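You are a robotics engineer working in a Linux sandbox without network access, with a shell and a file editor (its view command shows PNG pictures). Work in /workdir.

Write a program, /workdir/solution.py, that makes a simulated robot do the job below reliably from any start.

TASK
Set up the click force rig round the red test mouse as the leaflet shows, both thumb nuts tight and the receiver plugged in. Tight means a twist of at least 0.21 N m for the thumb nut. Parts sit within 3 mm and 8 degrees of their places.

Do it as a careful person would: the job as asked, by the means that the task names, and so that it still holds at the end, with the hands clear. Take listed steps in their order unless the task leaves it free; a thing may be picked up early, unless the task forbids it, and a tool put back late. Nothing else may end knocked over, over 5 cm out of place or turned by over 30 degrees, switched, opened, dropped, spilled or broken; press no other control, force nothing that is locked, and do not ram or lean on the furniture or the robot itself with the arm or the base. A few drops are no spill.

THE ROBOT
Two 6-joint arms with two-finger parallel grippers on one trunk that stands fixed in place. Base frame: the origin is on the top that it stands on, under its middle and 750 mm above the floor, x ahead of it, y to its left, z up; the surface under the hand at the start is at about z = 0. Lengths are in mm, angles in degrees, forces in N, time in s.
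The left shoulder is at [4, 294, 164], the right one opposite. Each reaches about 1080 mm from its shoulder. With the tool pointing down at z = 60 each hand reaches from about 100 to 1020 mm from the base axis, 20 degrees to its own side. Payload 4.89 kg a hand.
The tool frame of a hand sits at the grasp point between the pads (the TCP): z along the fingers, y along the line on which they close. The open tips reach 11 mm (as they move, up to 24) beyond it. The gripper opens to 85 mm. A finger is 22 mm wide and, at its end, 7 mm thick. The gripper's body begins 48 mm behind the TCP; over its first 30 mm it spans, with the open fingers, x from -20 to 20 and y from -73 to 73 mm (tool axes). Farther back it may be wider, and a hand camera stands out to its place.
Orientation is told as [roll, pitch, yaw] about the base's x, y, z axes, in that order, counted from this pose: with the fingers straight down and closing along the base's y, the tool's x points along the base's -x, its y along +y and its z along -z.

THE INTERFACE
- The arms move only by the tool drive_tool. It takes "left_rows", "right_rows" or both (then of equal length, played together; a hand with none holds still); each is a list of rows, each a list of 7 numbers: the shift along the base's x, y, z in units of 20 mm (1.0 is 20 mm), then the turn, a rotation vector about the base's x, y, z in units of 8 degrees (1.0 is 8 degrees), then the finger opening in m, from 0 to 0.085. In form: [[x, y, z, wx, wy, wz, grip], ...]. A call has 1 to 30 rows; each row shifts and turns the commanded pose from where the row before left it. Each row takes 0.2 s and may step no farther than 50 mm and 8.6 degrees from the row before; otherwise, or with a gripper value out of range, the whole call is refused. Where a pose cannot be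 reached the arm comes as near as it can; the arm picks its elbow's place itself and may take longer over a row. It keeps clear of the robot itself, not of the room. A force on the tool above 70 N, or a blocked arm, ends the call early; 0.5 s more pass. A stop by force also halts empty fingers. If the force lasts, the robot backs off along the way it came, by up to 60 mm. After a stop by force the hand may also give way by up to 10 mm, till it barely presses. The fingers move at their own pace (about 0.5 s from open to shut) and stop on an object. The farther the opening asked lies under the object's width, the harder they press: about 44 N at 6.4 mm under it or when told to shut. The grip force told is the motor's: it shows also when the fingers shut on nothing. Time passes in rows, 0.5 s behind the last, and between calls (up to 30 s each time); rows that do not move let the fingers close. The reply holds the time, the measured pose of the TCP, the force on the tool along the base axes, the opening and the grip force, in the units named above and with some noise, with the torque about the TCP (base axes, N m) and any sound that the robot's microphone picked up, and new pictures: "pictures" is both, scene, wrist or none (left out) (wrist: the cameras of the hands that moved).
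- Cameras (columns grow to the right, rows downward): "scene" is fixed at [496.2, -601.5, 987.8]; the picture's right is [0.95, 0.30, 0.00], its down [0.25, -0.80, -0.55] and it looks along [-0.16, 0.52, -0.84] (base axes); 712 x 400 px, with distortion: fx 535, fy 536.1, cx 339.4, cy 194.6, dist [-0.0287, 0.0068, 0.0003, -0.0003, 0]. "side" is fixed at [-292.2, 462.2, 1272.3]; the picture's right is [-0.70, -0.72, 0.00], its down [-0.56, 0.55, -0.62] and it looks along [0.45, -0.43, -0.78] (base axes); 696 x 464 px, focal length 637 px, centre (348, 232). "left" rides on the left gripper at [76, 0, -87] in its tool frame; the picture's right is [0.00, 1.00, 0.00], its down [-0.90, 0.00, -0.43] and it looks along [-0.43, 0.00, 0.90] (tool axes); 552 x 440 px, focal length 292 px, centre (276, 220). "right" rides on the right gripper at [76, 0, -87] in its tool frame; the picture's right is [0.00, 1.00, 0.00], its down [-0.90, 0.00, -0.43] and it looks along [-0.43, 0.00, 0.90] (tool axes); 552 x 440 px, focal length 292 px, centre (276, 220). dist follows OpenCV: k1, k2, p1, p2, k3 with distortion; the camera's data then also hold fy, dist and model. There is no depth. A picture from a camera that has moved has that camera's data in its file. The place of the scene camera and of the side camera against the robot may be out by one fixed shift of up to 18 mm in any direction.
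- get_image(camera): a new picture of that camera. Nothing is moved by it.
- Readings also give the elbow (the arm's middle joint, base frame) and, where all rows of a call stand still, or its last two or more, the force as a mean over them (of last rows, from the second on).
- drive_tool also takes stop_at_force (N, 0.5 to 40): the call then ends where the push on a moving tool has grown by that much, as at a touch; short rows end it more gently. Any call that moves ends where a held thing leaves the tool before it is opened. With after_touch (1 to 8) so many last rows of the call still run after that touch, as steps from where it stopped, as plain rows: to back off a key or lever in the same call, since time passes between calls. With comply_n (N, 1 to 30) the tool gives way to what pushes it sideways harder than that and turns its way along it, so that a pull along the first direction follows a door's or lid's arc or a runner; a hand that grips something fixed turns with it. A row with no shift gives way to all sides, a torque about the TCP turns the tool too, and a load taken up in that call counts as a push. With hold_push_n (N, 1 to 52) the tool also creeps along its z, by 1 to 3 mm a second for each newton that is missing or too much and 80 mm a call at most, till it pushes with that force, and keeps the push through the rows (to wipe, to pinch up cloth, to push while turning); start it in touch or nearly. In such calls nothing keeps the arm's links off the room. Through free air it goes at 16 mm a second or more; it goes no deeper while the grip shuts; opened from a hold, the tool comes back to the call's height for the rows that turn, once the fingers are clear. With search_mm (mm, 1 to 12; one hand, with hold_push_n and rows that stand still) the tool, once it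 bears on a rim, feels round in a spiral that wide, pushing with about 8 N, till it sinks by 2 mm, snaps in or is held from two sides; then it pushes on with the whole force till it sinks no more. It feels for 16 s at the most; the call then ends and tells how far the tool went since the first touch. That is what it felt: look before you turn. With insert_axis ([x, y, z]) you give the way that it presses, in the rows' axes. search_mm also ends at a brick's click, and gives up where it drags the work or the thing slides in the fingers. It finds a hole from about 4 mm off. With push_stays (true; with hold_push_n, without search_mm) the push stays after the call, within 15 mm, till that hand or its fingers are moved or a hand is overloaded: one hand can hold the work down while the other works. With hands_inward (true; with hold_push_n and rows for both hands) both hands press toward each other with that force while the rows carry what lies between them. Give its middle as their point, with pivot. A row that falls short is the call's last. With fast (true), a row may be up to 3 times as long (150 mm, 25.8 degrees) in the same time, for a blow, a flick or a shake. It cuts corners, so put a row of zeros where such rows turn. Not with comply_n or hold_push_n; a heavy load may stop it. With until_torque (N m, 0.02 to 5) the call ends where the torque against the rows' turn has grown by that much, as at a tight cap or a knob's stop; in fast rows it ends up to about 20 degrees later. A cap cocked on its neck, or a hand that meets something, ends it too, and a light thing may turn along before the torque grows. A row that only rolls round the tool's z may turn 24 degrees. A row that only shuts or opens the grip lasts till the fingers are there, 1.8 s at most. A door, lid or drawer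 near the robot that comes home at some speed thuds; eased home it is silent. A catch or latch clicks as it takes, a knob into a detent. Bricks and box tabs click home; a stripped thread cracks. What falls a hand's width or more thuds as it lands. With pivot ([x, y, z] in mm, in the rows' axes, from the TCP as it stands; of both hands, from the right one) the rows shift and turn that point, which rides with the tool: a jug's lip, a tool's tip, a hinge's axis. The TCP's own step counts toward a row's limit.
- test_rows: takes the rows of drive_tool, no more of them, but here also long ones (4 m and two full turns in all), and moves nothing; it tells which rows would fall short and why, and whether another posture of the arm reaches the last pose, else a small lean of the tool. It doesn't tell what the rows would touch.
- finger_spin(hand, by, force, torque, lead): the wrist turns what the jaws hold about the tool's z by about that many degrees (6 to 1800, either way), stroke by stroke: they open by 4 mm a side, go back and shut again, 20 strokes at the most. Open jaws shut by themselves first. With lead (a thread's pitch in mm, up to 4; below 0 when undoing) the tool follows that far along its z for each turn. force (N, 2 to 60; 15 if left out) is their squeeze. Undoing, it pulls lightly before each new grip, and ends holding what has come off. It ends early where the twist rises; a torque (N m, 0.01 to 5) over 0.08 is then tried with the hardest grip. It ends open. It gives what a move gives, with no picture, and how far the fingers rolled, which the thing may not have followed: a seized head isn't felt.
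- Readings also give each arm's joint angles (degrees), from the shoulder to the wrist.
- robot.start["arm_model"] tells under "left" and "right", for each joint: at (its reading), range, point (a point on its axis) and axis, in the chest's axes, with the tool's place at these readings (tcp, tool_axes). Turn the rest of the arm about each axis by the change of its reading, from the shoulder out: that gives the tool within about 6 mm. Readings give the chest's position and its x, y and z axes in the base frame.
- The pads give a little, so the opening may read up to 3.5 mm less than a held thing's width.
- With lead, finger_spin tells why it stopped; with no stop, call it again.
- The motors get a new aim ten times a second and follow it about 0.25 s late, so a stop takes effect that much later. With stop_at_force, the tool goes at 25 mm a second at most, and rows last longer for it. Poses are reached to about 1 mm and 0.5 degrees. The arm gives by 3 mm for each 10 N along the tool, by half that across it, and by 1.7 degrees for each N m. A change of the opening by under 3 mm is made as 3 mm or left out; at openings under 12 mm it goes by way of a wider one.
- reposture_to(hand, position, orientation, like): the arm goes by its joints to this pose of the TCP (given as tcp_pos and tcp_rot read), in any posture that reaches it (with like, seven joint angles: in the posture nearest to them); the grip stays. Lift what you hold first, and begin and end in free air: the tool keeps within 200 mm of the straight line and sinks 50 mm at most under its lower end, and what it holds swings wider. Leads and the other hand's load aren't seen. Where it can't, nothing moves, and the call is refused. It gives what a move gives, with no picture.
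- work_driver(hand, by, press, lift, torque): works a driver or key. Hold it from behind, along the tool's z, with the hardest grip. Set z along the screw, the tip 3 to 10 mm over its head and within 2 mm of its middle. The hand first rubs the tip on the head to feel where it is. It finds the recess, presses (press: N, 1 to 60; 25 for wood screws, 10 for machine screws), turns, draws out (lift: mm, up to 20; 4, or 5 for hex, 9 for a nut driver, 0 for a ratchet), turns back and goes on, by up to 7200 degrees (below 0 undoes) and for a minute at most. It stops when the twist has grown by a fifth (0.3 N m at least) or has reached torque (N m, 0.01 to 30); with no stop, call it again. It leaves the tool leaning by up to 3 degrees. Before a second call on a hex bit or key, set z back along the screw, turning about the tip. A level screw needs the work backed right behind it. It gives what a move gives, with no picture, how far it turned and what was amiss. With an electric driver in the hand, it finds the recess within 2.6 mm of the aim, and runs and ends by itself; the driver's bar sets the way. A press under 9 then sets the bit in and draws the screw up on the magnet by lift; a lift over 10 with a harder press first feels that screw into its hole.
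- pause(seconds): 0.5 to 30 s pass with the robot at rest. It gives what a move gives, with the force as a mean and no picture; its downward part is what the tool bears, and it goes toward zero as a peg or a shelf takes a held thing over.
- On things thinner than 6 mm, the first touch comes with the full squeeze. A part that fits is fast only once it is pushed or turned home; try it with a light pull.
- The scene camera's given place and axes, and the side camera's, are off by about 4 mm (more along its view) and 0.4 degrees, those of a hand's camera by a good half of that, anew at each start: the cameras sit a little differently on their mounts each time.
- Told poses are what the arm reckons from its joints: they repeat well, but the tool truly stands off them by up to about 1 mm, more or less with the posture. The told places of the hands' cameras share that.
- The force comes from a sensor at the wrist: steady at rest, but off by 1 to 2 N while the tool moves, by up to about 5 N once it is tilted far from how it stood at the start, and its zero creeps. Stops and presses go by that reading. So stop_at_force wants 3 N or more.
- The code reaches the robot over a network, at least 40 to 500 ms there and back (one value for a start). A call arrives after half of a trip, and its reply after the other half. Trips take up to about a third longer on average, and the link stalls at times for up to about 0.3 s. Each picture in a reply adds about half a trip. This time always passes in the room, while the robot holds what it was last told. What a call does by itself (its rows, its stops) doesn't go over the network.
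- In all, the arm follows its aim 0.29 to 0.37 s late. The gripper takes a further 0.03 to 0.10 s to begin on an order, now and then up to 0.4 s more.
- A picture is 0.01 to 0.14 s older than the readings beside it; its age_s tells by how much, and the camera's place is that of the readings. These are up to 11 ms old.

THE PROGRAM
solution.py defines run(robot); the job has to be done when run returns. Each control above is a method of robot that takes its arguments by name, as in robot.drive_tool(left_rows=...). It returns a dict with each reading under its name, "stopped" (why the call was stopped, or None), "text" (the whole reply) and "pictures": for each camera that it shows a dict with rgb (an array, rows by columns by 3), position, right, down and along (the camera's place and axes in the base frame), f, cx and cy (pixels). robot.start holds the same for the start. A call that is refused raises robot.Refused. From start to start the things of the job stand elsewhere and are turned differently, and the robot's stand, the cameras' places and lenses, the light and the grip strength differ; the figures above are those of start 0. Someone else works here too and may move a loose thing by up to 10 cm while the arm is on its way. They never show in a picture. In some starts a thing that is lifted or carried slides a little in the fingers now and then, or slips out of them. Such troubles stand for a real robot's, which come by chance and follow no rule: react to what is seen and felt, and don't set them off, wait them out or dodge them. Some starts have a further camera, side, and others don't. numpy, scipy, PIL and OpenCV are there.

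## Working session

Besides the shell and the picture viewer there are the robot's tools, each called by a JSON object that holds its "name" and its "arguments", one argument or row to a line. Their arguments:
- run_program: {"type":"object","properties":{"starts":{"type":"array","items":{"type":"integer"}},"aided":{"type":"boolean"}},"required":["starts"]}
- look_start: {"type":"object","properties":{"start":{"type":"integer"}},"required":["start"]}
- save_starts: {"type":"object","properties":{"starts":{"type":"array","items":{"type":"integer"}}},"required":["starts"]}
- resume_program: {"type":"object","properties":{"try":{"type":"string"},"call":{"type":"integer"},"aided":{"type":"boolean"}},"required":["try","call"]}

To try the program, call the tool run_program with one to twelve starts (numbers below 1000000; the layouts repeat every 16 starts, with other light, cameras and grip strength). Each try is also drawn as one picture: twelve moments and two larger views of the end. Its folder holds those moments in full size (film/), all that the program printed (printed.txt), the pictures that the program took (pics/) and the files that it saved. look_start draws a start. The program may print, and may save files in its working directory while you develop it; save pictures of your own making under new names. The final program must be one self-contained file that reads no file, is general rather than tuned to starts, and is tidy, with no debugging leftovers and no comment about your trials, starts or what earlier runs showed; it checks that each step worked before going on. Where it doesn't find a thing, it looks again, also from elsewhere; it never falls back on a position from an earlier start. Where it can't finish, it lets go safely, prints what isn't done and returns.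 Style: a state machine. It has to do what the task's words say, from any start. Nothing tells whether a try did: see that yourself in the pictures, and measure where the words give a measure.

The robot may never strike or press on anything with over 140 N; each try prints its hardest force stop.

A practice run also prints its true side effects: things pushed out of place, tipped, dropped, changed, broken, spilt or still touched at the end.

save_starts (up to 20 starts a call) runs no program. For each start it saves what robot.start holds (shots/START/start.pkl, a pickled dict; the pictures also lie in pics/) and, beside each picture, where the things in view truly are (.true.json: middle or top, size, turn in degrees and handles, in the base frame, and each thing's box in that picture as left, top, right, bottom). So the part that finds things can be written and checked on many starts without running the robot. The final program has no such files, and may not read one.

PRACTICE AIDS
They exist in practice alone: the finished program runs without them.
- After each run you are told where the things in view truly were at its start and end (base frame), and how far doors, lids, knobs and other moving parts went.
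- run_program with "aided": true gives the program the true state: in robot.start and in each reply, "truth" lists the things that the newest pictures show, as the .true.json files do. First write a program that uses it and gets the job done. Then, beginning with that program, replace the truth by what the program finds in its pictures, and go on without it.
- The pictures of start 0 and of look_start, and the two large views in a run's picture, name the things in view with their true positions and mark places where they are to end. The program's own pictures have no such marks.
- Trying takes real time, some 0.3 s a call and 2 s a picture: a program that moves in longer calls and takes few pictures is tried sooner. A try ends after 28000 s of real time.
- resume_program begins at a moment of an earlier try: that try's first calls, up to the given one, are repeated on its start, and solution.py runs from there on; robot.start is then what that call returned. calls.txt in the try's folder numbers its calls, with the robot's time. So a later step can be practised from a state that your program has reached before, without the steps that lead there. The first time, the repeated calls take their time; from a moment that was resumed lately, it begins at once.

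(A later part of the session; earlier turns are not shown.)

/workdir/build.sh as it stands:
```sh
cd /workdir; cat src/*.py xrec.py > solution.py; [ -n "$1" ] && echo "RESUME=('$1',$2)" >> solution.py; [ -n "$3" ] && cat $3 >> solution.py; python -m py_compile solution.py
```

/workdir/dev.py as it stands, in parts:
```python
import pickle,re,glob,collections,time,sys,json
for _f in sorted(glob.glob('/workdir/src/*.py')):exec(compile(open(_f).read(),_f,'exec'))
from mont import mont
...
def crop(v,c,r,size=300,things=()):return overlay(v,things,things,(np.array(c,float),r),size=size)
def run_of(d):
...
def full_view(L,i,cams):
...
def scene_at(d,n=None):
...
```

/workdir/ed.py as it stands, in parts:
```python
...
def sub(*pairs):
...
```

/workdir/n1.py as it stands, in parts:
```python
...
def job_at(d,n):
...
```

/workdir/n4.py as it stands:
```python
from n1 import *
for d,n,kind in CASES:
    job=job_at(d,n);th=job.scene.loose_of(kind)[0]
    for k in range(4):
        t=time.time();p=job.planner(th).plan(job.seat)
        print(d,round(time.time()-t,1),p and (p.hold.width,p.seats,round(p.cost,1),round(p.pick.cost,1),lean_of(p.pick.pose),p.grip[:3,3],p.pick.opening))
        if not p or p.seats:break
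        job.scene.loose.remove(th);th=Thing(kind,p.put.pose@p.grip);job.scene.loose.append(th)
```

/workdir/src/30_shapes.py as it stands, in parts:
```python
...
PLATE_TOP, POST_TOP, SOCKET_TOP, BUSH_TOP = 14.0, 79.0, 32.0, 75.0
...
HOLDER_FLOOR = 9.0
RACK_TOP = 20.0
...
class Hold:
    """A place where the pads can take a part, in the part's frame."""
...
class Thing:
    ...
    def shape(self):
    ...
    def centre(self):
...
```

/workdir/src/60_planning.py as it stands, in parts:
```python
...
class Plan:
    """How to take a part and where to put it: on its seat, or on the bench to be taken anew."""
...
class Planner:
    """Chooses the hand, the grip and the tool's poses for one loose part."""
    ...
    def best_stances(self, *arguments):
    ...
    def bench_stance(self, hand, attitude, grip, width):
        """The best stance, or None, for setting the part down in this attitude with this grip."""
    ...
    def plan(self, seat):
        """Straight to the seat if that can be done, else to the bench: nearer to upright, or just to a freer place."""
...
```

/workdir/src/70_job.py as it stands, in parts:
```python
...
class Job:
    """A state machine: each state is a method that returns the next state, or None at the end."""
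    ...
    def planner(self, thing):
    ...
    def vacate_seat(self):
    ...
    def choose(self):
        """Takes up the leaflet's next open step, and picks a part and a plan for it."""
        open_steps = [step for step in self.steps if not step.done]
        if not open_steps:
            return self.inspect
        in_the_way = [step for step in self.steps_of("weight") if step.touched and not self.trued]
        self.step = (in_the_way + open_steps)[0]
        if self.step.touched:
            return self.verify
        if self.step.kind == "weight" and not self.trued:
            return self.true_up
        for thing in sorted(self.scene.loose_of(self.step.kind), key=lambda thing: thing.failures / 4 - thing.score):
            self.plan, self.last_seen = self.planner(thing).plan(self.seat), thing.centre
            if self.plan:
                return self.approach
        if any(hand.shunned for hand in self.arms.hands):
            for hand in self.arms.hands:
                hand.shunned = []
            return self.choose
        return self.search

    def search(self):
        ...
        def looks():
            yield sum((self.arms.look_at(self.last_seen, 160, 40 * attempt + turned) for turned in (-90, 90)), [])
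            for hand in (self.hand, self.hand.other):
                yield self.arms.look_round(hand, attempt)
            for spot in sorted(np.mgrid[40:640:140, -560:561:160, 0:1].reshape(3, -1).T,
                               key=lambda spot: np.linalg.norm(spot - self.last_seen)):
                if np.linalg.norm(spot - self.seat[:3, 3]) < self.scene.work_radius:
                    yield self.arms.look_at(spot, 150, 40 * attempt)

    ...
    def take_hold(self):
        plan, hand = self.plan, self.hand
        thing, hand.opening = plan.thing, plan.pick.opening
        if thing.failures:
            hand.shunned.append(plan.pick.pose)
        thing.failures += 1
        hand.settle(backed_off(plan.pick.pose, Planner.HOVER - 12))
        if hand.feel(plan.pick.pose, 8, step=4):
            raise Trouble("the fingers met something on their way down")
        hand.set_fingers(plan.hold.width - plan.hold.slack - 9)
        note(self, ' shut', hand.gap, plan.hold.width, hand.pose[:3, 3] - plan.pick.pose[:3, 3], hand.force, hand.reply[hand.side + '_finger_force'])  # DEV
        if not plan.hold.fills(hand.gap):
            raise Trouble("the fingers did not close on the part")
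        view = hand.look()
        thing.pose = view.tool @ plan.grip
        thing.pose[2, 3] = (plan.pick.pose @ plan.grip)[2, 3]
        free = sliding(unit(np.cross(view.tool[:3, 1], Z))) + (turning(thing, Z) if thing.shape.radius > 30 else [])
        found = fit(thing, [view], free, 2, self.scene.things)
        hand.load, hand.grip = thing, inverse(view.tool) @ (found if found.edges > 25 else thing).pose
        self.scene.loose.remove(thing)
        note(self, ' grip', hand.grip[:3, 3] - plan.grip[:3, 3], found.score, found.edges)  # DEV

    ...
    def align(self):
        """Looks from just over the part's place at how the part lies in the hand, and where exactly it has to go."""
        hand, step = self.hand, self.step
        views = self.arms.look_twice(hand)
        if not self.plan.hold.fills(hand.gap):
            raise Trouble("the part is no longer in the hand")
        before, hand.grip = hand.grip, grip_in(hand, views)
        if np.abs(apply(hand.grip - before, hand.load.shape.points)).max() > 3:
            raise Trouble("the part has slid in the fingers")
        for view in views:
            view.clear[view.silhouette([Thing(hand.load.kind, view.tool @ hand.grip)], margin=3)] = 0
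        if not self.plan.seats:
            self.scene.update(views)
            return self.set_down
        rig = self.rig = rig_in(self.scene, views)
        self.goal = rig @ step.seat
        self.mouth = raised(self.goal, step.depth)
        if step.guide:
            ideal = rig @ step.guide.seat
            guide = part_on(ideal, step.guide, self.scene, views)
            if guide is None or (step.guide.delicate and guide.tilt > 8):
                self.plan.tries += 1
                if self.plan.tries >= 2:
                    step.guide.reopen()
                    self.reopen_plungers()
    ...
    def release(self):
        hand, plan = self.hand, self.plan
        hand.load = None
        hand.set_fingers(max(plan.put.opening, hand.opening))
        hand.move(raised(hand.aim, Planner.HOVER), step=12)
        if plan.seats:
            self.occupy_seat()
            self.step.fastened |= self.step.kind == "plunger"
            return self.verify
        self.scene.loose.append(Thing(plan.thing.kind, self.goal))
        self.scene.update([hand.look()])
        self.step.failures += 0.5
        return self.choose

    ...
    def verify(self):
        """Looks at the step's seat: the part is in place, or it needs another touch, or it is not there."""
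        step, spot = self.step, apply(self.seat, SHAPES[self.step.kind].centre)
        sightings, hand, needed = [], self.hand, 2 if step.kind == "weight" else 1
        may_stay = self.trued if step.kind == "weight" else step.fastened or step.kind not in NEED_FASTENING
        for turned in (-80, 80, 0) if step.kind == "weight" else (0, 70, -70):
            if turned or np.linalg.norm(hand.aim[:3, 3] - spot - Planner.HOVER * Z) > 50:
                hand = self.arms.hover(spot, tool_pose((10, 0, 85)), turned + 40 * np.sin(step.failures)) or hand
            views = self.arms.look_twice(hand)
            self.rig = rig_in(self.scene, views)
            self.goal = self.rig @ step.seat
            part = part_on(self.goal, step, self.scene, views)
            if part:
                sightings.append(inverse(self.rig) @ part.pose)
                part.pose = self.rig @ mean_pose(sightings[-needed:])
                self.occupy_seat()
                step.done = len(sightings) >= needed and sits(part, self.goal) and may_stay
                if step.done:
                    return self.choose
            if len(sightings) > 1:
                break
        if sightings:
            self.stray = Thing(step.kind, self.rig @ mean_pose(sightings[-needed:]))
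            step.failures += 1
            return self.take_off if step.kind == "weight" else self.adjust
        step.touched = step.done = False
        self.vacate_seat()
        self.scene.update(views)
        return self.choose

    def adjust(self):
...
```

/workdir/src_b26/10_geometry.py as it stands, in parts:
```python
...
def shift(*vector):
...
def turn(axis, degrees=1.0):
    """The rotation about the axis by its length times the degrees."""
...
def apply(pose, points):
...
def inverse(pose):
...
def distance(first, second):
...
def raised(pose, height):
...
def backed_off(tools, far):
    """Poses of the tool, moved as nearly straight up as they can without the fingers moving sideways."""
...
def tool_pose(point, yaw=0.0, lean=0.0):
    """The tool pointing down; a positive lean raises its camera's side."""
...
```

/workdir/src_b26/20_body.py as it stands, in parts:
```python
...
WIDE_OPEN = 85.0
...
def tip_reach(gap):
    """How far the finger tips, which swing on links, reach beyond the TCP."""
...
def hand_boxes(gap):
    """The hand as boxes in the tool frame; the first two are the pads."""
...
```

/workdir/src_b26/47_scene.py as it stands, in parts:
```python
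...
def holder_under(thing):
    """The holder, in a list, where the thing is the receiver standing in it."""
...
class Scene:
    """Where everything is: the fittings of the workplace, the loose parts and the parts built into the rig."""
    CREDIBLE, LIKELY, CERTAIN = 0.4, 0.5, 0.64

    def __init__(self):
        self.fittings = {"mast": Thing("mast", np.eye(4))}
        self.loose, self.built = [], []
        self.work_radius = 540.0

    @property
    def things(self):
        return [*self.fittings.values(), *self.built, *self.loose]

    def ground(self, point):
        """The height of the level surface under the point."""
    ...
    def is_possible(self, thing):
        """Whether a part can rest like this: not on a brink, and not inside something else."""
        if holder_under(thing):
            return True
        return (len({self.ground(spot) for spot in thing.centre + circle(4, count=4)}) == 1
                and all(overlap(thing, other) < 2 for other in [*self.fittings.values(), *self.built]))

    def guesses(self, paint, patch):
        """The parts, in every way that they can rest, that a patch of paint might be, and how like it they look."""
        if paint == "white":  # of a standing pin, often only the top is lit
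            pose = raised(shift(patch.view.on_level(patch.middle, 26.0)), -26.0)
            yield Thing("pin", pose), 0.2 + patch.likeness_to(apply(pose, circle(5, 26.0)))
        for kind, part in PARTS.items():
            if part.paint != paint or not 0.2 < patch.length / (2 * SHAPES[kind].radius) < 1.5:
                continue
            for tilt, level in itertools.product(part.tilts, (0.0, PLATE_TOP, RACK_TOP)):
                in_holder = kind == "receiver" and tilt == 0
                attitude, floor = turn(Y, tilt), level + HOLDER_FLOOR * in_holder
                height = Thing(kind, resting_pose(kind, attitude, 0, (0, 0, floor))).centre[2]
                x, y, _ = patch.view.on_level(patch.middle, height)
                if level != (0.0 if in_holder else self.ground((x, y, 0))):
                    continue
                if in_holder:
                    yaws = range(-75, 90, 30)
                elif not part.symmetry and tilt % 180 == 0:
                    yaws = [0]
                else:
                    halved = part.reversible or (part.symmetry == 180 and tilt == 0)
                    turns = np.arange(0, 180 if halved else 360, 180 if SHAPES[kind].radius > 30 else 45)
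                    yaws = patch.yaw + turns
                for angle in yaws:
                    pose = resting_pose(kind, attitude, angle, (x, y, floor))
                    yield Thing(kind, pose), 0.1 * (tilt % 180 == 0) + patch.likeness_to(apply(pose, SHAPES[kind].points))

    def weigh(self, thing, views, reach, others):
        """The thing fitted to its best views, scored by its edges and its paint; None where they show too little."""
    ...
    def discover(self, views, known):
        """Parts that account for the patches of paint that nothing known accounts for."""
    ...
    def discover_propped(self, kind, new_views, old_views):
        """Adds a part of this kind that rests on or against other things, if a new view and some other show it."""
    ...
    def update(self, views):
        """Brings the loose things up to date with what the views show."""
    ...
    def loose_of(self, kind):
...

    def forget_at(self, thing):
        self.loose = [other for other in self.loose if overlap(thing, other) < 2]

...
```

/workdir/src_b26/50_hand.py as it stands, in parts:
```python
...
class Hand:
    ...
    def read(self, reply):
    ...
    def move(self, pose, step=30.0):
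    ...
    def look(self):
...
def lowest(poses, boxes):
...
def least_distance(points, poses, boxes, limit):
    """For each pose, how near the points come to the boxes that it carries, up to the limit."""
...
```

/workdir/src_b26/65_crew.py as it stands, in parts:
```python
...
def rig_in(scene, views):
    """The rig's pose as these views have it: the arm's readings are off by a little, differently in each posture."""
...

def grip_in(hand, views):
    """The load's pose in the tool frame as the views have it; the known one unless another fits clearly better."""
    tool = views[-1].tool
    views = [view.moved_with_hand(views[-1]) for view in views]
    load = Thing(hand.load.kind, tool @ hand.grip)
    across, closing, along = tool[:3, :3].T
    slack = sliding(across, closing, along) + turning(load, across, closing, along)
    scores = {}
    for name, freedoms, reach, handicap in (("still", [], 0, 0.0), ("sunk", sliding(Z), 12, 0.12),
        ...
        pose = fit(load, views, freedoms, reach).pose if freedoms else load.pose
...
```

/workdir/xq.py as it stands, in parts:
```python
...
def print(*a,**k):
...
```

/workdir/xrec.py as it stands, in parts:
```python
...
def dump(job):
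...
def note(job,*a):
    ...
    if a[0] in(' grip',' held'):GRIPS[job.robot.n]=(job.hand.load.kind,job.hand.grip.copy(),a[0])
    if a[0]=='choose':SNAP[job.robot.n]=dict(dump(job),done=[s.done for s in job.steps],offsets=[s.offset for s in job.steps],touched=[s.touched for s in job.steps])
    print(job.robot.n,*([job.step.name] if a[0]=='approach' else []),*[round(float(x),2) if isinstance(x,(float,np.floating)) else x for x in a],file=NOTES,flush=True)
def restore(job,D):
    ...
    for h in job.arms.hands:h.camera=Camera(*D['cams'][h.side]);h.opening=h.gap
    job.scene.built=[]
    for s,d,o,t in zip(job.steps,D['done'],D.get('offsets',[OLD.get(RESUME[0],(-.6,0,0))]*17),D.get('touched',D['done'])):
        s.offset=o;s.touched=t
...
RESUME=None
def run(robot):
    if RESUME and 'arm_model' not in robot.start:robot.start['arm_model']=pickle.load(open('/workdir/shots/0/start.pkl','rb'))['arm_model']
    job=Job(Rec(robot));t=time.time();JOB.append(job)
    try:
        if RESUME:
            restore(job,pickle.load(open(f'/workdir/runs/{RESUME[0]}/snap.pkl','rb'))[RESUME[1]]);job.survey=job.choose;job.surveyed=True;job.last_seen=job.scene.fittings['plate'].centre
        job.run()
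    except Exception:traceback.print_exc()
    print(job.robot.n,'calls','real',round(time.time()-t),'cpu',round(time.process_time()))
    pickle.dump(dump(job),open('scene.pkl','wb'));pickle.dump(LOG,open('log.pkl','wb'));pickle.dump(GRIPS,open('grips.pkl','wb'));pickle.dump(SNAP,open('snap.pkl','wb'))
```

```bash
cd /workdir; export OMP_NUM_THREADS=1; kill -- -$(cat /tmp/bash_jobs.1000/862515f148e6/pid); cat /tmp/a.txt /tmp/b.txt | sed 's/np.float64//g'; cat > e4.py <<'E'
from ed import *
between('''        room = [least_distance(skin, poses, hand_boxes(width)[:4], 10.0)''','''    def travel_room''','''        checks = [(skin, 0, some, 0) for some in (boxes[:4], boxes[4:10], boxes[10:12], hand_boxes(width)[:4])]
        room = lowest(poses, boxes[4:]) - 4
        for points, lift, some, berth in checks + [(self.skin, 0, boxes[12:], 4), (skin, 28, boxes, 0), (skin, 56, boxes, 0)]:
            free = room > 0.5
            room[free] = np.minimum(room[free], least_distance(points, backed_off(poses[free], lift), some, 10 + berth) - berth)
        return room

''')
between('''    def makeshift_plan(self):''','''    def bench_stance''','''    def makeshift_picks(self, random):
        """Stances, each with its hand and the part's width, in which the pads would close round the part's middle."""
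        skin, options = apply(self.thing.pose, self.thing.shape.skin), {}
        for yaw, lean, cant, off_middle, deep in random.uniform((0, -1, -1, -8, -1), (360, 1, 1, 8, 8), (800, 5)):
            tool = tool_pose(self.thing.centre, yaw, 50 * lean * abs(lean)) @ turn(X, 40 * cant * abs(cant)) @ shift(off_middle * X)
            x, y, z = apply(inverse(tool), skin).T
            between = y[(np.abs(x) < 13) & (z < deep + 2)]
            width = min(np.ceil(np.ptp(between)), WIDE_OPEN)
            tool = tool @ shift(0, (between.min() + between.max()) / 2, deep - tip_reach(width))
            if width < WIDE_OPEN - 10 and lowest(tool[None], hand_boxes(width + 9))[0] > self.CLEARANCE:
                options.setdefault(width, []).append((tool, 8 * (1 + tool[2, 2]) + 0.15 * (abs(off_middle) + width) - 0.3 * deep))
        for width, group in options.items():
            tools, costs = map(np.array, zip(*group))
            for hand, pick in self.best_stances(tools, width, (4.5, 2), self.hands, costs).items():
                yield pick, hand, width

    def makeshift_plan(self):
        """A way to move the part to a freer place, gripped from whatever side there is room on; or None."""
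        random, picks = np.random.default_rng(self.thing.failures), []
        for _ in range(10):
            picks += self.makeshift_picks(random) if len(picks) < 8 else []
        for pick, hand, width in sorted(picks, key=lambda option: option[0].cost):
            grip = inverse(pick.pose) @ self.thing.pose
            put = self.bench_stance(hand, self.thing.pose, grip, width)
            if put:
                return Plan(hand, self.thing, Hold(width, (0, 0), slack=width), grip, pick, put, False, pick.cost + put.cost)
        return None

''')
E
python e4.py; timeout 200 python n4.py | grep start35 | sed 's/np.float64//g';  (timeout 350 python n6.py "[4, 28, 40, 78, 84, 90, 102, 112, 180, 220, 226, 238]" v > /tmp/a.txt 2>&1 & timeout 350 python n6.py "[7, 13, 41, 151, 165, 179, 181, 215, 243, 257, 259, 291]" v > /tmp/b.txt 2>&1; wait); cat /tmp/a.txt /tmp/b.txt | sed 's/np.float64//g'
```

```text
4 False bush 70 [ 390. -126.   23.] []
28 False bush 70 [384.  79.  23.] []
40 False nut 0 [402. 175.  22.] []
7 False weight 0 [ 352. -123.   23.] []
026_start35 5.5 ((18.0), False, (6.1), (5.8), -12, array([-0.3 , -2.98, 15.18]), (27.0))
026_start35 1.0 (19, False, (7.8), (0.5), 50, array([ 4.37,  0.  , 14.04]), (33.0))
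026_start35 0.8 (19, False, (5.0), (0.5), 50, array([ 5.46,  0.  , 31.87]), (33.0))
026_start35 0.1 (19, True, (2.2), (0.1), 0, array([ 0.,  0., 37.]), (33.0))
4 False bush 70 [ 390. -126.   23.] []
28 False bush 70 [384.  79.  23.] []
40 False nut 0 [402. 175.  22.] []
78 True bush 180 [301. -91.  24.] [((21.0), 10.5), (19, 0.5), (19, 0.4), (19, 0.2)]
84 False bush 70 [357. -30.  23.] []
90 False bush 70 [143. 352.   9.] []
102 True spacer 90 [538. 225.  10.] [((45.0), 10.6), (20, 1.0)]
112 False pin 90 [ 261. -208.    6.] []
180 True receiver 90 [ 310. -210.    4.] [((27.0), 6.1), (15.5, 2.9)]
220 True plunger 81 [381.  75.  22.] [((47.0), 8.1), (6, 0.6), (6, 0.3)]
226 False weight 0 [343. -83.  23.] []
238 False bush 70 [351. -78.  23.] []
8 of 12 [4, 28, 40, 84, 90, 112, 226, 238] 167
7 False weight 0 [ 352. -123.   23.] []
13 False weight 0 [391.  68.  23.] []
41 True bush 90 [258. 369.   9.] [((26.0), 3.3), (19, 0.4), (19, 0.5)]
151 False bush 0 [365. -42.  24.] []
165 False nut 0 [368. -21.  22.] []
179 False weight 0 [ 336. -128.   23.] []
181 True bush 70 [344.  39.   9.] [((25.0), 5.5), (19, 0.3)]
215 True plunger 81 [406.  -5.  22.] [((36.0), 10.3), (6, 0.3)]
243 False weight 90 [ 329. -122.   25.] []
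257 True bush 70 [354. -39.  23.] [((21.0), 11.4), (19, 0.7)]
259 True pin 90 [224. -46.   6.] [((29.0), 8.1), (12, 0.4), (12, 0.1)]
291 True pin 90 [373. 106.   6.] [((26.0), 6.6), (12, 0.5), (12, 0.1)]
6 of 12 [7, 13, 151, 165, 179, 243] 195
```

```bash
cd /workdir; export OMP_NUM_THREADS=1; cat > e5.py <<'E'
from ed import *
sub('''        before, hand.grip = hand.grip, grip_in(hand, views)
''','''        before, hand.grip = hand.grip, hand.grip if self.plan.hold.slack else grip_in(hand, views)
''','''        hand.move(raised(hand.aim, Planner.HOVER), step=12)
''','''        hand.move(backed_off(hand.aim, Planner.HOVER), step=12)
''','''        self.scene.loose.append(Thing(plan.thing.kind, self.goal))
        self.scene.update([hand.look()])
        self.step.failures += 0.5
''','''        moved = Thing(plan.thing.kind, self.goal, Scene.CREDIBLE if plan.hold.slack else 1.0)
        self.scene.loose.append(moved)
        self.scene.update([hand.look()])
        self.last_seen, self.step.failures = moved.centre, self.step.failures + 0.5
''','''        if holder_under(thing):
            return True
''','''        if holder_under(thing):
            return not self.holder_emptied or distance(thing.pose, self.fittings["holder"].pose) < HOLDER_FLOOR + 2
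''','''        self.work_radius = 540.0
''','''        self.holder_emptied = False
''','''    CREDIBLE, LIKELY, CERTAIN = 0.4, 0.5, 0.64
''','''    CREDIBLE, LIKELY, CERTAIN = 0.4, 0.5, 0.64
    WORK_RADIUS = 540.0
''','''        self.scene.loose.remove(thing)
        note''','''        self.scene.take(thing)
        note''','''    def forget_at(self, thing):''','''    def take(self, thing):
        self.loose.remove(thing)
        self.holder_emptied |= bool(holder_under(thing))

    def forget_at(self, thing):''','''            for tilt, level in itertools.product(part.tilts, (0.0, PLATE_TOP, RACK_TOP)):
                in_holder = kind == "receiver" and tilt == 0
                attitude, floor = turn(Y, tilt), level + HOLDER_FLOOR * in_holder
''','''            rests = [(tilt, spin) for tilt in part.tilts for spin in ((0, 90) if tilt and part.symmetry else (0,))]
            for (tilt, spin), level in itertools.product(rests, (0.0, PLATE_TOP, RACK_TOP)):
                in_holder = kind == "receiver" and tilt == 0
                attitude, floor = turn(Y, tilt) @ turn(Z, spin), level + HOLDER_FLOOR * in_holder
''','''        for thing in sorted(self.scene.loose_of(self.step.kind), key=lambda thing: thing.failures / 4 - thing.score):
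            self.plan, self.last_seen = self.planner(thing).plan(self.seat), thing.centre
            if self.plan:
                return self.approach
''','''        for thing in sorted(self.scene.loose_of(self.step.kind),
                            key=lambda thing: thing.failures / 4 - thing.score - (self.scene.ground(thing.centre) == PLATE_TOP) / 3):
            self.plan, self.last_seen = self.planner(thing).plan(self.seat), thing.centre
            if self.plan:
                return self.approach
            thing.failures += 1
''','''            return self.take_off if step.kind == "weight" else self.adjust
        step.touched = step.done = False
        self.vacate_seat()
        self.scene.update(views)
        return self.choose
''','''            if is_threaded(self.stray, self.goal, 2.5 if step.delicate else 1.0):
                return self.take_off if step.kind == "weight" else self.adjust
        step.touched = step.done = False
        self.vacate_seat()
        self.scene.update(views)
        self.scene.discover_propped(step.kind, views, seen[:-2])
        return self.choose
''','''        sightings, hand, needed = [], self.hand, 2 if step.kind == "weight" else 1
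''','''        seen, sightings, hand, needed = [], [], self.hand, 2 if step.kind == "weight" else 1
''','''            self.rig = rig_in(self.scene, views)
            self.goal = self.rig @ step.seat
''','''            seen, self.rig = seen + views, rig_in(self.scene, views)
            self.goal = self.rig @ step.seat
''','''def grip_in(hand, views):''','''def is_threaded(part, seat, looseness):
    """Whether the part is near enough to its seat's axis to be in its hole or on its post."""
    off = part.centre - apply(seat, part.shape.centre)
    return np.hypot(*off[:2]) < 3.5 * looseness and part.tilt < 13 * looseness


def grip_in(hand, views):''')
import re,glob
for f in glob.glob('src/*.py'):
    s=open(f).read();s=s.replace('self.scene.work_radius','Scene.WORK_RADIUS').replace('self.work_radius','self.WORK_RADIUS');open(f,'w').write(s)
E
python e5.py; cat > n8.py <<'E'
from n1 import *
import builtins
def note(j,*a):print(*a)
import dev;dev.note=note
for d,n,kind in (('026_start36',197,'receiver'),('026_start42',172,'receiver')):
    L,C=run_of(d);job=job_at(d,n-30);sc=job.scene
    S=pickle.load(open(f'runs/{d}/snap.pkl','rb'));sc=scene_at(d,max(k for k in S if k<n-20))
    sc.take(sc.loose_of(kind)[0])
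    vs=[full_view(L,i,C) for i in range(n-16,n+30) if L[i][0]=='get_image']
    print([v.i for v in vs]);r=[t for v in vs for t in v.d['truth'] if 'red rec' in t['name']][0];print(r['centre'],r['yaw'],r['tilt'])
    seen=[]
    for v in vs[:10]:
        sc.update([v])
        if not sc.loose_of(kind):sc.discover_propped(kind,[v],seen[-3:])
        seen.append(v);print(v.i,[(t.centre,round(t.tilt),round(t.score,2)) for t in sc.loose_of(kind)])
    cv2.imwrite(f'v/n8_{d[-2:]}.png',np.hstack([crop(v,r['centre'],30,200,sc.loose_of(kind)) for v in vs[:9]]))
cv2.imwrite('v/n8.png',np.vstack([cv2.imread(f'v/n8_{k}.png') for k in (36,42)]))
E
python n8.py
```

```text
[183, 185, 187, 190, 192, 195, 197, 199, 202, 204, 206, 208, 211, 213, 215, 217, 220, 222, 224, 226]
[328.0, -206.0, 16.0] -58.0 45
 propped 0
183 []
 propped 0
185 []
 propped 1 [ 328.34 -206.45   15.17] 42.6669168892748 0.835526932600342
187 [(array([ 328.34, -206.45,   15.17]), 43, np.float64(0.84))]
190 [(array([ 328.44, -206.5 ,   15.17]), 43, np.float64(0.72))]
192 [(array([ 328.35, -206.64,   15.17]), 43, np.float64(0.69))]
195 [(array([ 328.42, -206.72,   15.17]), 43, np.float64(0.84))]
197 [(array([ 328.41, -206.46,   15.17]), 43, np.float64(0.79))]
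199 [(array([ 328.34, -206.65,   15.17]), 43, np.float64(0.84))]
202 [(array([ 328.37, -206.61,   15.17]), 43, np.float64(0.85))]
204 [(array([ 328.34, -206.21,   15.17]), 43, np.float64(0.69))]
[158, 160, 162, 165, 167, 170, 172, 174, 176, 178, 180, 188, 190, 197, 199]
[323.0, -52.0, 22.0] 88.0 90
158 [(array([322.83, -41.03,  21.9 ]), 90, np.float64(0.46))]
160 [(array([322.94, -40.87,  21.9 ]), 90, np.float64(0.46))]
162 [(array([323.  , -40.85,  21.9 ]), 90, np.float64(0.52))]
165 [(array([323.22, -52.12,  21.9 ]), 90, np.float64(0.69))]
167 [(array([323.07, -53.34,  21.9 ]), 90, np.float64(0.66))]
170 [(array([322.95, -53.46,  21.9 ]), 90, np.float64(0.73))]
172 [(array([323.23, -52.97,  21.9 ]), 90, np.float64(0.81))]
174 [(array([322.88, -52.9 ,  21.9 ]), 90, np.float64(0.91))]
176 [(array([323.6 , -53.05,  21.9 ]), 90, np.float64(0.76))]
178 [(array([323.47, -52.91,  21.9 ]), 90, np.float64(0.76))]
```

View /workdir/v/n8.png

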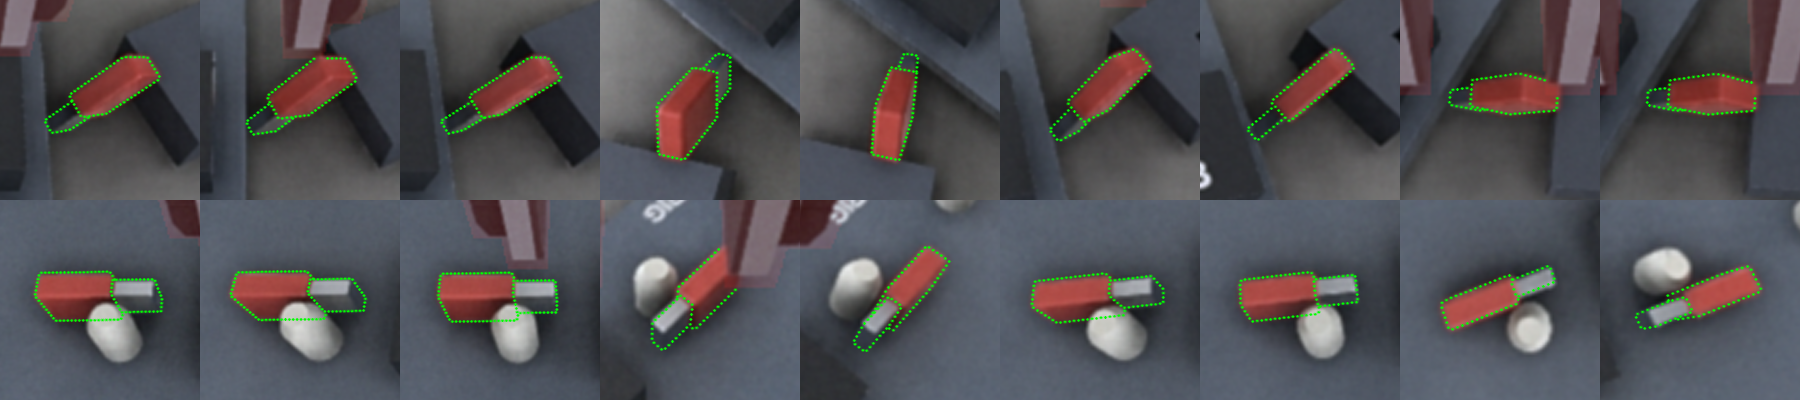

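```bash
cd /workdir; python - <<'E'
s=open('xrec.py').read()
s=s.replace('''def run(robot):
    if RESUME and''','''def run(robot):
    global RESUME
    if robot.start['clock']>1:
        import glob
        for d in sorted(glob.glob('/workdir/runs/0[2-9]*'))[::-1]:
            try:L=pickle.load(open(d+'/log.pkl','rb'));S=pickle.load(open(d+'/snap.pkl','rb'))
            except Exception:continue
            hit=[k for k in S if k and k<len(L) and abs(L[k][2].get('clock',[e[2]['clock'] for e in L[:k] if 'clock' in e[2]][-1])-robot.start['clock'])<4 and all(np.abs(np.subtract([e[2][x] for e in L[:k+1] if x in e[2]][-1],robot.start[x])).max()<1.5 for x in('left_tcp_pos','right_tcp_pos'))]
            if hit:RESUME=(d.split('/')[-1],hit[0]);print('resume',RESUME);break
    if RESUME and''')
s=s.replace("    job.scene.built=[]\n","    job.scene.built=[];job.scene.holder_emptied=not any(holder_under(t) for t in job.scene.loose);job.trued=D.get('trued',False)\n").replace("dict(dump(job),done=","dict(dump(job),trued=job.trued,done=")
open('xrec.py','w').write(s)
E
cat > xs.py <<'E'
choose0=Job.choose;FIRST=[]
def choose(self):
    if not FIRST:FIRST.append([s for s in self.steps if not s.done][0])
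    return None if FIRST[0].done else choose0(self)
Job.choose=choose;Job.PATIENCE=7
E
sh build.sh "" "" xs.py; for s in 32 34 46 44 35 36 42 43; do echo $s $(grep -E "DROP| choose" runs/026_start$s/notes.txt | awk '/DROP/{o=$1" DROP"; n=0; next} {if(n++<3)o=o" "$1} END{print o}'); done; python -c "
import pickle;L=pickle.load(open('/workdir/runs/027_start32/log.pkl','rb'));print(L[0][2].keys(),L[0][2]['clock']);L=pickle.load(open('/workdir/runs/026_start32/log.pkl','rb'));print(L[141][2].keys(),L[140][2]['clock'])"
```

```text
32 183 DROP 186 200 204
34 75 DROP 78 92 116
46 127 DROP 130 169 173
44 53 DROP 56 67 90
35 552 DROP 555 569 748
36 180 DROP 183 197 202
42 155 DROP 158 172 176
43 556 DROP 559 643 666
dict_keys(['stopped', 'text', 'clock', 'left_tcp_pos', 'left_tcp_rot', 'left_force', 'left_torque', 'left_finger_gap', 'left_finger_force', 'left_joint angles', 'left_elbow', 'right_tcp_pos', 'right_tcp_rot', 'right_force', 'right_torque', 'right_finger_gap', 'right_finger_force', 'right_joint angles', 'right_elbow', 'chest position', 'chest axes', 'taken', 'truth', 'pictures', 'arm_model']) 272.1
dict_keys(['stopped', 'text', 'taken', 'truth', 'pictures']) 271.8
```

{"name": "resume_program", "arguments": {
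  "try": "026_start32",
  "call": 204
}}

```text
start 32: the program ran to its end; ended at 547 s after 70 calls; force stops 0; side effects: none; picture: runs/028_start32/film.png
truly, at the start (base frame, mm): locating pin middle [358.0, 187.0, 14.0], turned -51.0 degrees; locating pin middle [360.0, 269.0, 14.0], turned 97.0 degrees; locating pin middle [357.0, 119.0, 14.0], turned -136.0 degrees; locating pin middle [231.0, -180.0, 14.0], turned -77.0 degrees; red test mouse middle [416.0, 35.0, 16.0], turned -90.0 degrees; guide bridge middle [409.0, -414.0, 6.0], turned -148.0 degrees; spacer middle [108.0, 45.0, 20.0], turned 165.0 degrees; guide bush middle [342.0, 316.0, 10.0], turned -45.0 degrees; plunger middle [135.0, -60.0, 8.0], turned 147.0 degrees; ring weight middle [169.0, -155.0, 9.0], turned 152.0 degrees; spacer middle [202.0, 45.0, 20.0], turned 65.0 degrees; guide bush middle [233.0, -100.0, 10.0], turned -131.0 degrees; plunger middle [360.0, -282.0, 8.0], turned 119.0 degrees; ring weight middle [283.0, -317.0, 9.0], turned -82.0 degrees; red receiver middle [260.0, -238.0, 26.0], turned -89.0 degrees; thumb nut middle [244.0, -46.0, 8.0], turned 11.0 degrees
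truly, at the end (base frame, mm): locating pin middle [402.0, -156.0, 19.0], turned -108.0 degrees; locating pin middle [312.0, -102.0, 19.0], turned 97.0 degrees; locating pin middle [402.0, -103.0, 19.0], turned -153.0 degrees; locating pin middle [312.0, -158.0, 19.0], turned -77.0 degrees; red test mouse middle [358.0, -130.0, 30.0], turned -90.0 degrees; guide bridge middle [409.0, -414.0, 6.0], turned -148.0 degrees; spacer middle [108.0, 45.0, 20.0], turned 165.0 degrees; guide bush middle [342.0, 316.0, 10.0], turned -45.0 degrees; plunger middle [135.0, -60.0, 8.0], turned 147.0 degrees; ring weight middle [169.0, -155.0, 9.0], turned 152.0 degrees; spacer middle [202.0, 45.0, 20.0], turned 65.0 degrees; guide bush middle [233.0, -100.0, 10.0], turned -131.0 degrees; plunger middle [360.0, -282.0, 8.0], turned 119.0 degrees; ring weight middle [283.0, -317.0, 9.0], turned -82.0 degrees; red receiver middle [322.0, -208.0, 38.0], turned -90.0 degrees; thumb nut middle [244.0, -46.0, 8.0], turned 11.0 degrees
resume ('026_start32', 204)
Not done: spacer 1, spacer 2, bridge, thumb nut 1, thumb nut 2, bush 1, bush 2, plunger 1, plunger 2, weight 1, weight 2
70 calls real 149 cpu 41
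```

{"name": "resume_program", "arguments": {
  "try": "026_start46",
  "call": 130
}}

```text
start 46: the program ran to its end; ended at 389 s after 76 calls; force stops 0; side effects: none; picture: runs/029_start46/film.png
truly, at the start (base frame, mm): locating pin middle [384.0, 205.0, 14.0], turned 143.0 degrees; locating pin middle [148.0, 77.0, 14.0], turned -111.0 degrees; locating pin middle [440.0, 218.0, 14.0], turned -167.0 degrees; red test mouse middle [143.0, -27.0, 16.0], turned -88.0 degrees; guide bridge middle [346.0, -470.0, 6.0], turned -90.0 degrees; spacer middle [403.0, -114.0, 20.0], turned -171.0 degrees; guide bush middle [218.0, 299.0, 10.0], turned 63.0 degrees; plunger middle [490.0, 175.0, 8.0], turned -102.0 degrees; ring weight middle [377.0, -337.0, 9.0], turned 90.0 degrees; spacer middle [231.0, 234.0, 20.0], turned -148.0 degrees; guide bush middle [379.0, -9.0, 10.0], turned -34.0 degrees; plunger middle [109.0, -119.0, 8.0], turned 110.0 degrees; ring weight middle [407.0, -267.0, 9.0], turned 65.0 degrees; red receiver middle [254.0, -298.0, 26.0], turned -93.0 degrees; thumb nut middle [472.0, -449.0, 8.0], turned -174.0 degrees; thumb nut middle [257.0, -374.0, 8.0], turned 134.0 degrees
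truly, at the end (base frame, mm): locating pin middle [263.0, -102.0, 19.0], turned -128.0 degrees; locating pin middle [352.0, -156.0, 19.0], turned 98.0 degrees; locating pin middle [262.0, -158.0, 19.0], turned 15.0 degrees; locating pin middle [351.0, -103.0, 19.0], turned 178.0 degrees; red test mouse middle [143.0, -27.0, 16.0], turned -88.0 degrees; guide bridge middle [346.0, -470.0, 6.0], turned -90.0 degrees; spacer middle [403.0, -114.0, 20.0], turned -171.0 degrees; guide bush middle [218.0, 299.0, 10.0], turned 63.0 degrees; plunger middle [490.0, 175.0, 8.0], turned -102.0 degrees; ring weight middle [377.0, -337.0, 9.0], turned 90.0 degrees; spacer middle [231.0, 234.0, 20.0], turned -148.0 degrees; guide bush middle [379.0, -9.0, 10.0], turned -34.0 degrees; plunger middle [109.0, -119.0, 8.0], turned 110.0 degrees; ring weight middle [407.0, -267.0, 9.0], turned 65.0 degrees; red receiver middle [254.0, -298.0, 26.0], turned -93.0 degrees; thumb nut middle [472.0, -449.0, 8.0], turned -174.0 degrees
resume ('026_start46', 130)
locating pin 4: the fingers did not close on the part
Not done: receiver, mouse, spacer 1, spacer 2, bridge, thumb nut 1, thumb nut 2, bush 1, bush 2, plunger 1, plunger 2, weight 1, weight 2
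76 calls real 125 cpu 34
```

{"name": "resume_program", "arguments": {
  "try": "026_start36",
  "call": 183
}}

```text
start 36: the program ran to its end; ended at 748 s after 135 calls; force stops 0; side effects: none; picture: runs/030_start36/film.png
truly, at the start (base frame, mm): locating pin middle [152.0, -21.0, 14.0], turned 67.0 degrees; locating pin middle [480.0, 52.0, 14.0], turned -12.0 degrees; locating pin middle [381.0, 160.0, 14.0], turned 86.0 degrees; locating pin middle [472.0, -115.0, 14.0], turned -132.0 degrees; red test mouse middle [564.0, 242.0, 16.0], turned 88.0 degrees; guide bridge middle [472.0, -268.0, 6.0], turned 91.0 degrees; spacer middle [147.0, 275.0, 20.0], turned 139.0 degrees; guide bush middle [169.0, 66.0, 10.0], turned -162.0 degrees; plunger middle [437.0, 122.0, 8.0], turned -80.0 degrees; ring weight middle [575.0, -382.0, 9.0], turned -80.0 degrees; spacer middle [402.0, 200.0, 20.0], turned 118.0 degrees; guide bush middle [207.0, -85.0, 10.0], turned 180.0 degrees; plunger middle [337.0, 326.0, 8.0], turned 100.0 degrees; ring weight middle [357.0, -402.0, 9.0], turned 141.0 degrees; red receiver middle [340.0, -246.0, 26.0], turned -65.0 degrees; thumb nut middle [202.0, -139.0, 8.0], turned 77.0 degrees
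truly, at the end (base frame, mm): locating pin middle [313.0, -52.0, 19.0], turned 68.0 degrees; locating pin middle [401.0, -53.0, 19.0], turned -26.0 degrees; locating pin middle [313.0, -108.0, 19.0], turned -173.0 degrees; locating pin middle [401.0, -106.0, 19.0], turned -177.0 degrees; red test mouse middle [564.0, 242.0, 16.0], turned 88.0 degrees; guide bridge middle [472.0, -268.0, 6.0], turned 91.0 degrees; spacer middle [147.0, 275.0, 20.0], turned 139.0 degrees; guide bush middle [169.0, 66.0, 10.0], turned -162.0 degrees; plunger middle [437.0, 122.0, 8.0], turned -80.0 degrees; ring weight middle [575.0, -382.0, 9.0], turned -80.0 degrees; spacer middle [402.0, 200.0, 20.0], turned 118.0 degrees; guide bush middle [207.0, -85.0, 10.0], turned 180.0 degrees; plunger middle [337.0, 326.0, 8.0], turned 100.0 degrees; ring weight middle [357.0, -402.0, 9.0], turned 141.0 degrees; red receiver middle [322.0, -158.0, 38.0], turned 90.0 degrees; thumb nut middle [202.0, -139.0, 8.0], turned 77.0 degrees
resume ('026_start36', 183)
receiver: the left arm stopped on its way: stopped in row 1 (left hand): the held thing left the tool; the commanded pose is now the measured one
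receiver: the part is no longer where it was seen
Not done: mouse, spacer 1, spacer 2, bridge, thumb nut 1, thumb nut 2, bush 1, bush 2, plunger 1, plunger 2, weight 1, weight 2
135 calls real 300 cpu 79
```

{"name": "resume_program", "arguments": {
  "try": "026_start42",
  "call": 158
}}

```text
start 42: the program ran to its end; ended at 464 s after 81 calls; force stops 0; side effects: none; picture: runs/031_start42/film.png
truly, at the start (base frame, mm): locating pin middle [278.0, 329.0, 14.0], turned 101.0 degrees; locating pin middle [404.0, 111.0, 14.0], turned -102.0 degrees; locating pin middle [335.0, 352.0, 14.0], turned 99.0 degrees; locating pin middle [342.0, 106.0, 14.0], turned -165.0 degrees; red test mouse middle [160.0, -101.0, 16.0], turned 54.0 degrees; guide bridge middle [442.0, -371.0, 6.0], turned -77.0 degrees; spacer middle [444.0, 271.0, 20.0], turned -163.0 degrees; guide bush middle [171.0, 306.0, 10.0], turned 96.0 degrees; plunger middle [110.0, 138.0, 8.0], turned 3.0 degrees; ring weight middle [349.0, -323.0, 9.0], turned -161.0 degrees; spacer middle [206.0, 127.0, 20.0], turned 110.0 degrees; guide bush middle [229.0, -48.0, 10.0], turned -110.0 degrees; plunger middle [181.0, 20.0, 8.0], turned 25.0 degrees; ring weight middle [359.0, -433.0, 9.0], turned -112.0 degrees; red receiver middle [340.0, -250.0, 26.0], turned -68.0 degrees; thumb nut middle [595.0, -291.0, 8.0], turned -13.0 degrees
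truly, at the end (base frame, mm): locating pin middle [401.0, -56.0, 19.0], turned 101.0 degrees; locating pin middle [312.0, -2.0, 19.0], turned -101.0 degrees; locating pin middle [401.0, -3.0, 19.0], turned 83.0 degrees; locating pin middle [312.0, -58.0, 19.0], turned -166.0 degrees; red test mouse middle [160.0, -101.0, 16.0], turned 54.0 degrees; guide bridge middle [442.0, -371.0, 6.0], turned -77.0 degrees; spacer middle [444.0, 271.0, 20.0], turned -163.0 degrees; guide bush middle [171.0, 306.0, 10.0], turned 96.0 degrees; plunger middle [110.0, 138.0, 8.0], turned 3.0 degrees; ring weight middle [349.0, -323.0, 9.0], turned -161.0 degrees; spacer middle [206.0, 127.0, 20.0], turned 110.0 degrees; guide bush middle [229.0, -48.0, 10.0], turned -110.0 degrees; plunger middle [181.0, 20.0, 8.0], turned 25.0 degrees; ring weight middle [359.0, -433.0, 9.0], turned -112.0 degrees; red receiver middle [322.0, -108.0, 37.0], turned 90.0 degrees; thumb nut middle [595.0, -291.0, 8.0], turned -13.0 degrees
resume ('026_start42', 158)
Not done: mouse, spacer 1, spacer 2, bridge, thumb nut 1, thumb nut 2, bush 1, bush 2, plunger 1, plunger 2, weight 1, weight 2
81 calls real 163 cpu 33
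```

```bash
cd /workdir; for d in 029_start46 030_start36 031_start42; do echo == $d; grep -E "plan|shut|TROUBLE|search|down |propped.*\[" runs/$d/notes.txt | cut -c1-125; done
```

```text
== 029_start46
0  plan right [185.77   8.12   6.  ] [189.51  11.58  29.51] [-0.26 13.04 24.2 ] False 6.05 38.0
3  plan right [185.47   8.15   6.  ] [191.23  12.12  27.  ] [ -7.   -14.25  21.  ] False 9.73 42.5
5  plan right [185.62   8.16   6.  ] [189.36  11.63  29.51] [-0.22 13.06 24.2 ] False 5.99 38.0
10  shut 0.0 29.0 [1.04 0.27 6.19] [ 0.7  -2.26 11.08] 16.3
10 TROUBLE the fingers did not close on the part
14  plan right [182.89  11.93   6.  ] [182.03  16.09  29.  ] [10.  0. 23.] False 8.84 26.0
21  shut 11.8 12 [ 0.06 -0.4  -0.7 ] [ 0.19 -0.12  0.19] 23.2
33  down [ 0.68  0.38 -0.03] [-0.2 -0.4  0.7]
36  plan right [370.33 110.61   6.  ] [378.34 124.68  25.76] [ 4.43  0.   36.02] False 6.64 26.0
41  shut 11.8 12 [-0.2  -0.32 -0.06] [-1.71 -0.73  2.41] 23.0
51  down [ 0.14 -0.21  0.45] [1.8 1.3 0.3]
54  plan right [369.4  110.16  14.25] [369.4  110.16  36.  ] [ 0.  0. 36.] True 1.4 26.0
59  shut 11.8 12 [-0.33 -0.03  0.1 ] [-0.02 -0.33  0.73] 17.8
70  down False [ 0.2   0.05 -0.69] [ 0.1 -0.1  0.4]
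== 030_start36
15  propped 8 [ 328.12 -206.01   16.92] 96.2 0.49
15 search
19  propped 1 [ 327.3  -209.08   19.54] 168.54 0.53
19  plan left [ 327.3  -209.08   19.54] [ 329.43 -207.37   35.93] [ 1.31 -0.26  0.26] False 3.63 18.0
26  shut 7.9 9.0 [-0.76 -0.04  0.27] [-0.06 -0.32  0.24] 32.7
37  down [ 0.44 -0.48  1.91] [-0.4 -0.2  0.5]
40  plan left [ 220.73 -243.75   17.7 ] [ 227.99 -255.11   28.49] [15.59  0.    6.35] False 7.22 21.8
45  shut 7.9 7.8 [ 0.32 -0.07  0.41] [-1.2  -1.04  2.14] 32.7
54 TROUBLE the left arm stopped on its way: stopped in row 1 (left hand): the held thing left the tool; the commanded pose is
58  plan left [ 461.51 -472.7     7.9 ] [ 442.96 -463.12   26.64] [13.18  0.   39.68] False 8.61 21.8
60 TROUBLE the part is no longer where it was seen
63 search
89  propped 1 [ 444.86 -463.91   18.03] 2.3 0.85
89  plan right [ 444.86 -463.91   18.03] [ 444.03 -463.5    41.51] [ 0.18  0.   40.  ] False 1.61 29.5
95  shut 16.1 15.5 [-0.79 -0.62  0.39] [ 0.3  -0.92 -0.12] 30.6
106  down [ 0.15 -0.15  1.44] [ 0.1 -1.5  0.3]
109  plan right [ 439.74 -461.33   16.5 ] [ 439.74 -461.33   40.  ] [ 0.  0. 40.] True 0.63 29.5
115  shut 16.1 15.5 [-0.35 -0.67  0.7 ] [ 0.05 -0.71 -0.37] 30.0
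127  search [-0.69  0.83 -6.22] [-1.67 -1.63  5.24] the right tool went since the first touch: [-0.7, 0.7, -3.3] head pan, ti
128  down False [ 0.   -0.    4.78] [-0.1 -0.7 -0.3]
== 031_start42
15  plan right [323.07 -41.02  21.9 ] [323.05 -36.52  44.9 ] [-12.   0.  23.] False 8.92 21.8
22  shut 8.0 7.8 [ 0.51 -0.42  0.4 ] [0.5  0.04 0.3 ] 40.5
34  down [-0.4  -0.39 -0.3 ] [0.3 0.3 0.7]
37  plan left [418.09 173.09   7.9 ] [428.06 154.74  26.64] [13.18  0.   39.68] False 7.49 21.8
43  shut 8.0 7.8 [ 0.   -0.41 -0.14] [-1.75  0.68  1.6 ] 40.9
54  down [ 0.11  0.38 -0.34] [ 4.2 -2.6  0.2]
57  plan left [420.79 169.5   16.5 ] [420.79 169.5   40.  ] [ 0.  0. 40.] True 0.74 29.5
62  shut 16.0 15.5 [-0.09 -0.27 -0.2 ] [0.04 0.35 1.05] 36.8
73  search [ 0.09 -0.55 -5.38] [-0.43  0.82  5.81] the left tool went since the first touch: [0.5, -0.3, -3.1] stopped in row
74  down False [-0.    0.    5.62] [ 0.1 -0.3  1. ]
```

```bash
cd /workdir; export OMP_NUM_THREADS=1; cat > n9.py <<'E'
from n1 import *
ims=[]
for d,n,idx in (('030_start36',40,(40,42)),('030_start36',58,(58,60)),('031_start42',37,(37,39)),('026_start37',207,(207,209)),('026_start33',218,(220,221,222))):
    L,C=run_of(d);S=pickle.load(open(f'runs/{d}/snap.pkl','rb'));sc=scene_at(d,min(k for k in S if k>=n));th=sc.loose_of('receiver')[0]
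    for i in idx:
        if L[i][0]!='get_image':continue
        v=full_view(L,i,C);fl=Thing('receiver',th.pose@shift(0,0,22.5)@turn(X,180)@shift(0,0,-22.5))
        a,b=[sc.weigh(t,[v],4,[]) for t in (th,fl)]
        print(d,i,a and round(a.score,2),b and round(b.score,2),[(round(t.tilt),t.centre.round(),round(t.score,2)) for t in sc.discover([v],[]) if t.kind=='receiver'])
        ims.append(crop(v,th.centre,35,200,[th]))
cv2.imwrite('v/n9.png',np.hstack(ims))
E
python n9.py | sed 's/np.float64//g;s/array//g'
```

```text
030_start36 40 0.52 0.52 [(90, ([ 224., -255.,    8.]), (0.5)), (90, ([ 221., -248.,    8.]), (0.48))]
030_start36 42 0.66 0.71 [(0, ([ 226., -250.,   26.]), (0.43)), (0, ([ 226., -250.,   26.]), (0.43))]
030_start36 58 0.57 0.52 [(90, ([ 461., -474.,    8.]), (0.56)), (90, ([ 455., -469.,    8.]), (0.51)), (0, ([ 445., -463.,   26.]), (0.47))]
030_start36 60 0.2 0.24 [(0, ([ 444., -464.,   26.]), (0.68)), (0, ([ 444., -464.,   26.]), (0.68))]
031_start42 37 0.76 0.55 [(90, ([420., 170.,   8.]), (0.65)), (90, ([424., 163.,   8.]), (0.56)), (0, ([416., 176.,  26.]), (0.47))]
026_start37 207 0.64 0.47 [(90, ([179., -40.,   8.]), (0.69)), (90, ([190., -34.,   4.]), (0.46)), (0, ([176., -27.,  26.]), (0.46))]
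026_start37 209 0.88 0.6 [(90, ([179., -40.,   4.]), (0.88)), (0, ([189., -38.,  26.]), (0.58)), (0, ([186., -34.,  26.]), (0.55))]
026_start33 221 None 0.53 []
```

View /workdir/v/n9.png

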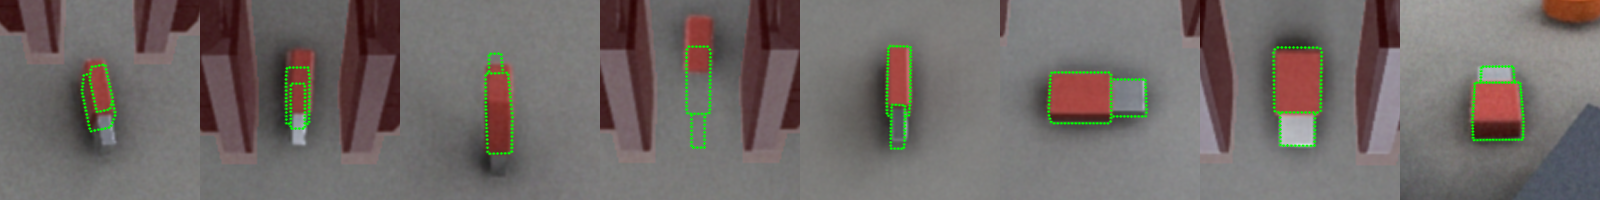

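```bash
cd /workdir; python - <<'E'
import glob,re,collections,numpy as np
S=collections.defaultdict(list)
for f in glob.glob('runs/02[56]*/notes.txt'):
    for l in open(f):
        m=re.match(r'\d+ (?:locating |thumb )?(\w+).* approach',l)
        if m:k=m.group(1)
        if ' seen ' in l:
            a=l.split(']')[1].split();S[k,round(float(a[1]))].append(float(a[0]))
for k in sorted(S):print(k,len(S[k]),np.percentile(S[k],[0,10,50,90]).round(2))
E
```

```text
('bridge', 0) 18 [0.75 0.79 0.84 0.87]
('bridge', 173) 1 [0.88 0.88 0.88 0.88]
('bush', 0) 31 [0.89 0.93 0.95 0.97]
('bush', 70) 3 [0.88 0.89 0.91 0.92]
('bush', 90) 7 [0.78 0.82 0.86 0.89]
('bush', 180) 5 [0.89 0.9  0.92 0.93]
('mouse', 0) 25 [0.41 0.52 0.69 0.72]
('mouse', 1) 1 [0.72 0.72 0.72 0.72]
('mouse', 6) 1 [0.78 0.78 0.78 0.78]
('mouse', 13) 1 [0.72 0.72 0.72 0.72]
('mouse', 30) 1 [0.65 0.65 0.65 0.65]
('nut', 0) 37 [0.85 0.87 0.91 0.92]
('nut', 90) 5 [0.71 0.71 0.73 0.85]
('nut', 180) 6 [0.84 0.84 0.86 0.88]
('pin', 0) 88 [0.78 0.85 0.89 0.92]
('pin', 90) 5 [0.74 0.77 0.83 0.88]
('plunger', 81) 46 [0.55 0.67 0.76 0.8 ]
('receiver', 0) 29 [0.4  0.45 0.87 0.91]
('receiver', 90) 3 [0.7  0.71 0.74 0.85]
('spacer', 0) 30 [0.49 0.7  0.89 0.94]
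('spacer', 90) 5 [0.46 0.47 0.48 0.76]
('weight', 0) 60 [0.77 0.81 0.83 0.84]
('weight', 90) 3 [0.59 0.59 0.6  0.64]
```

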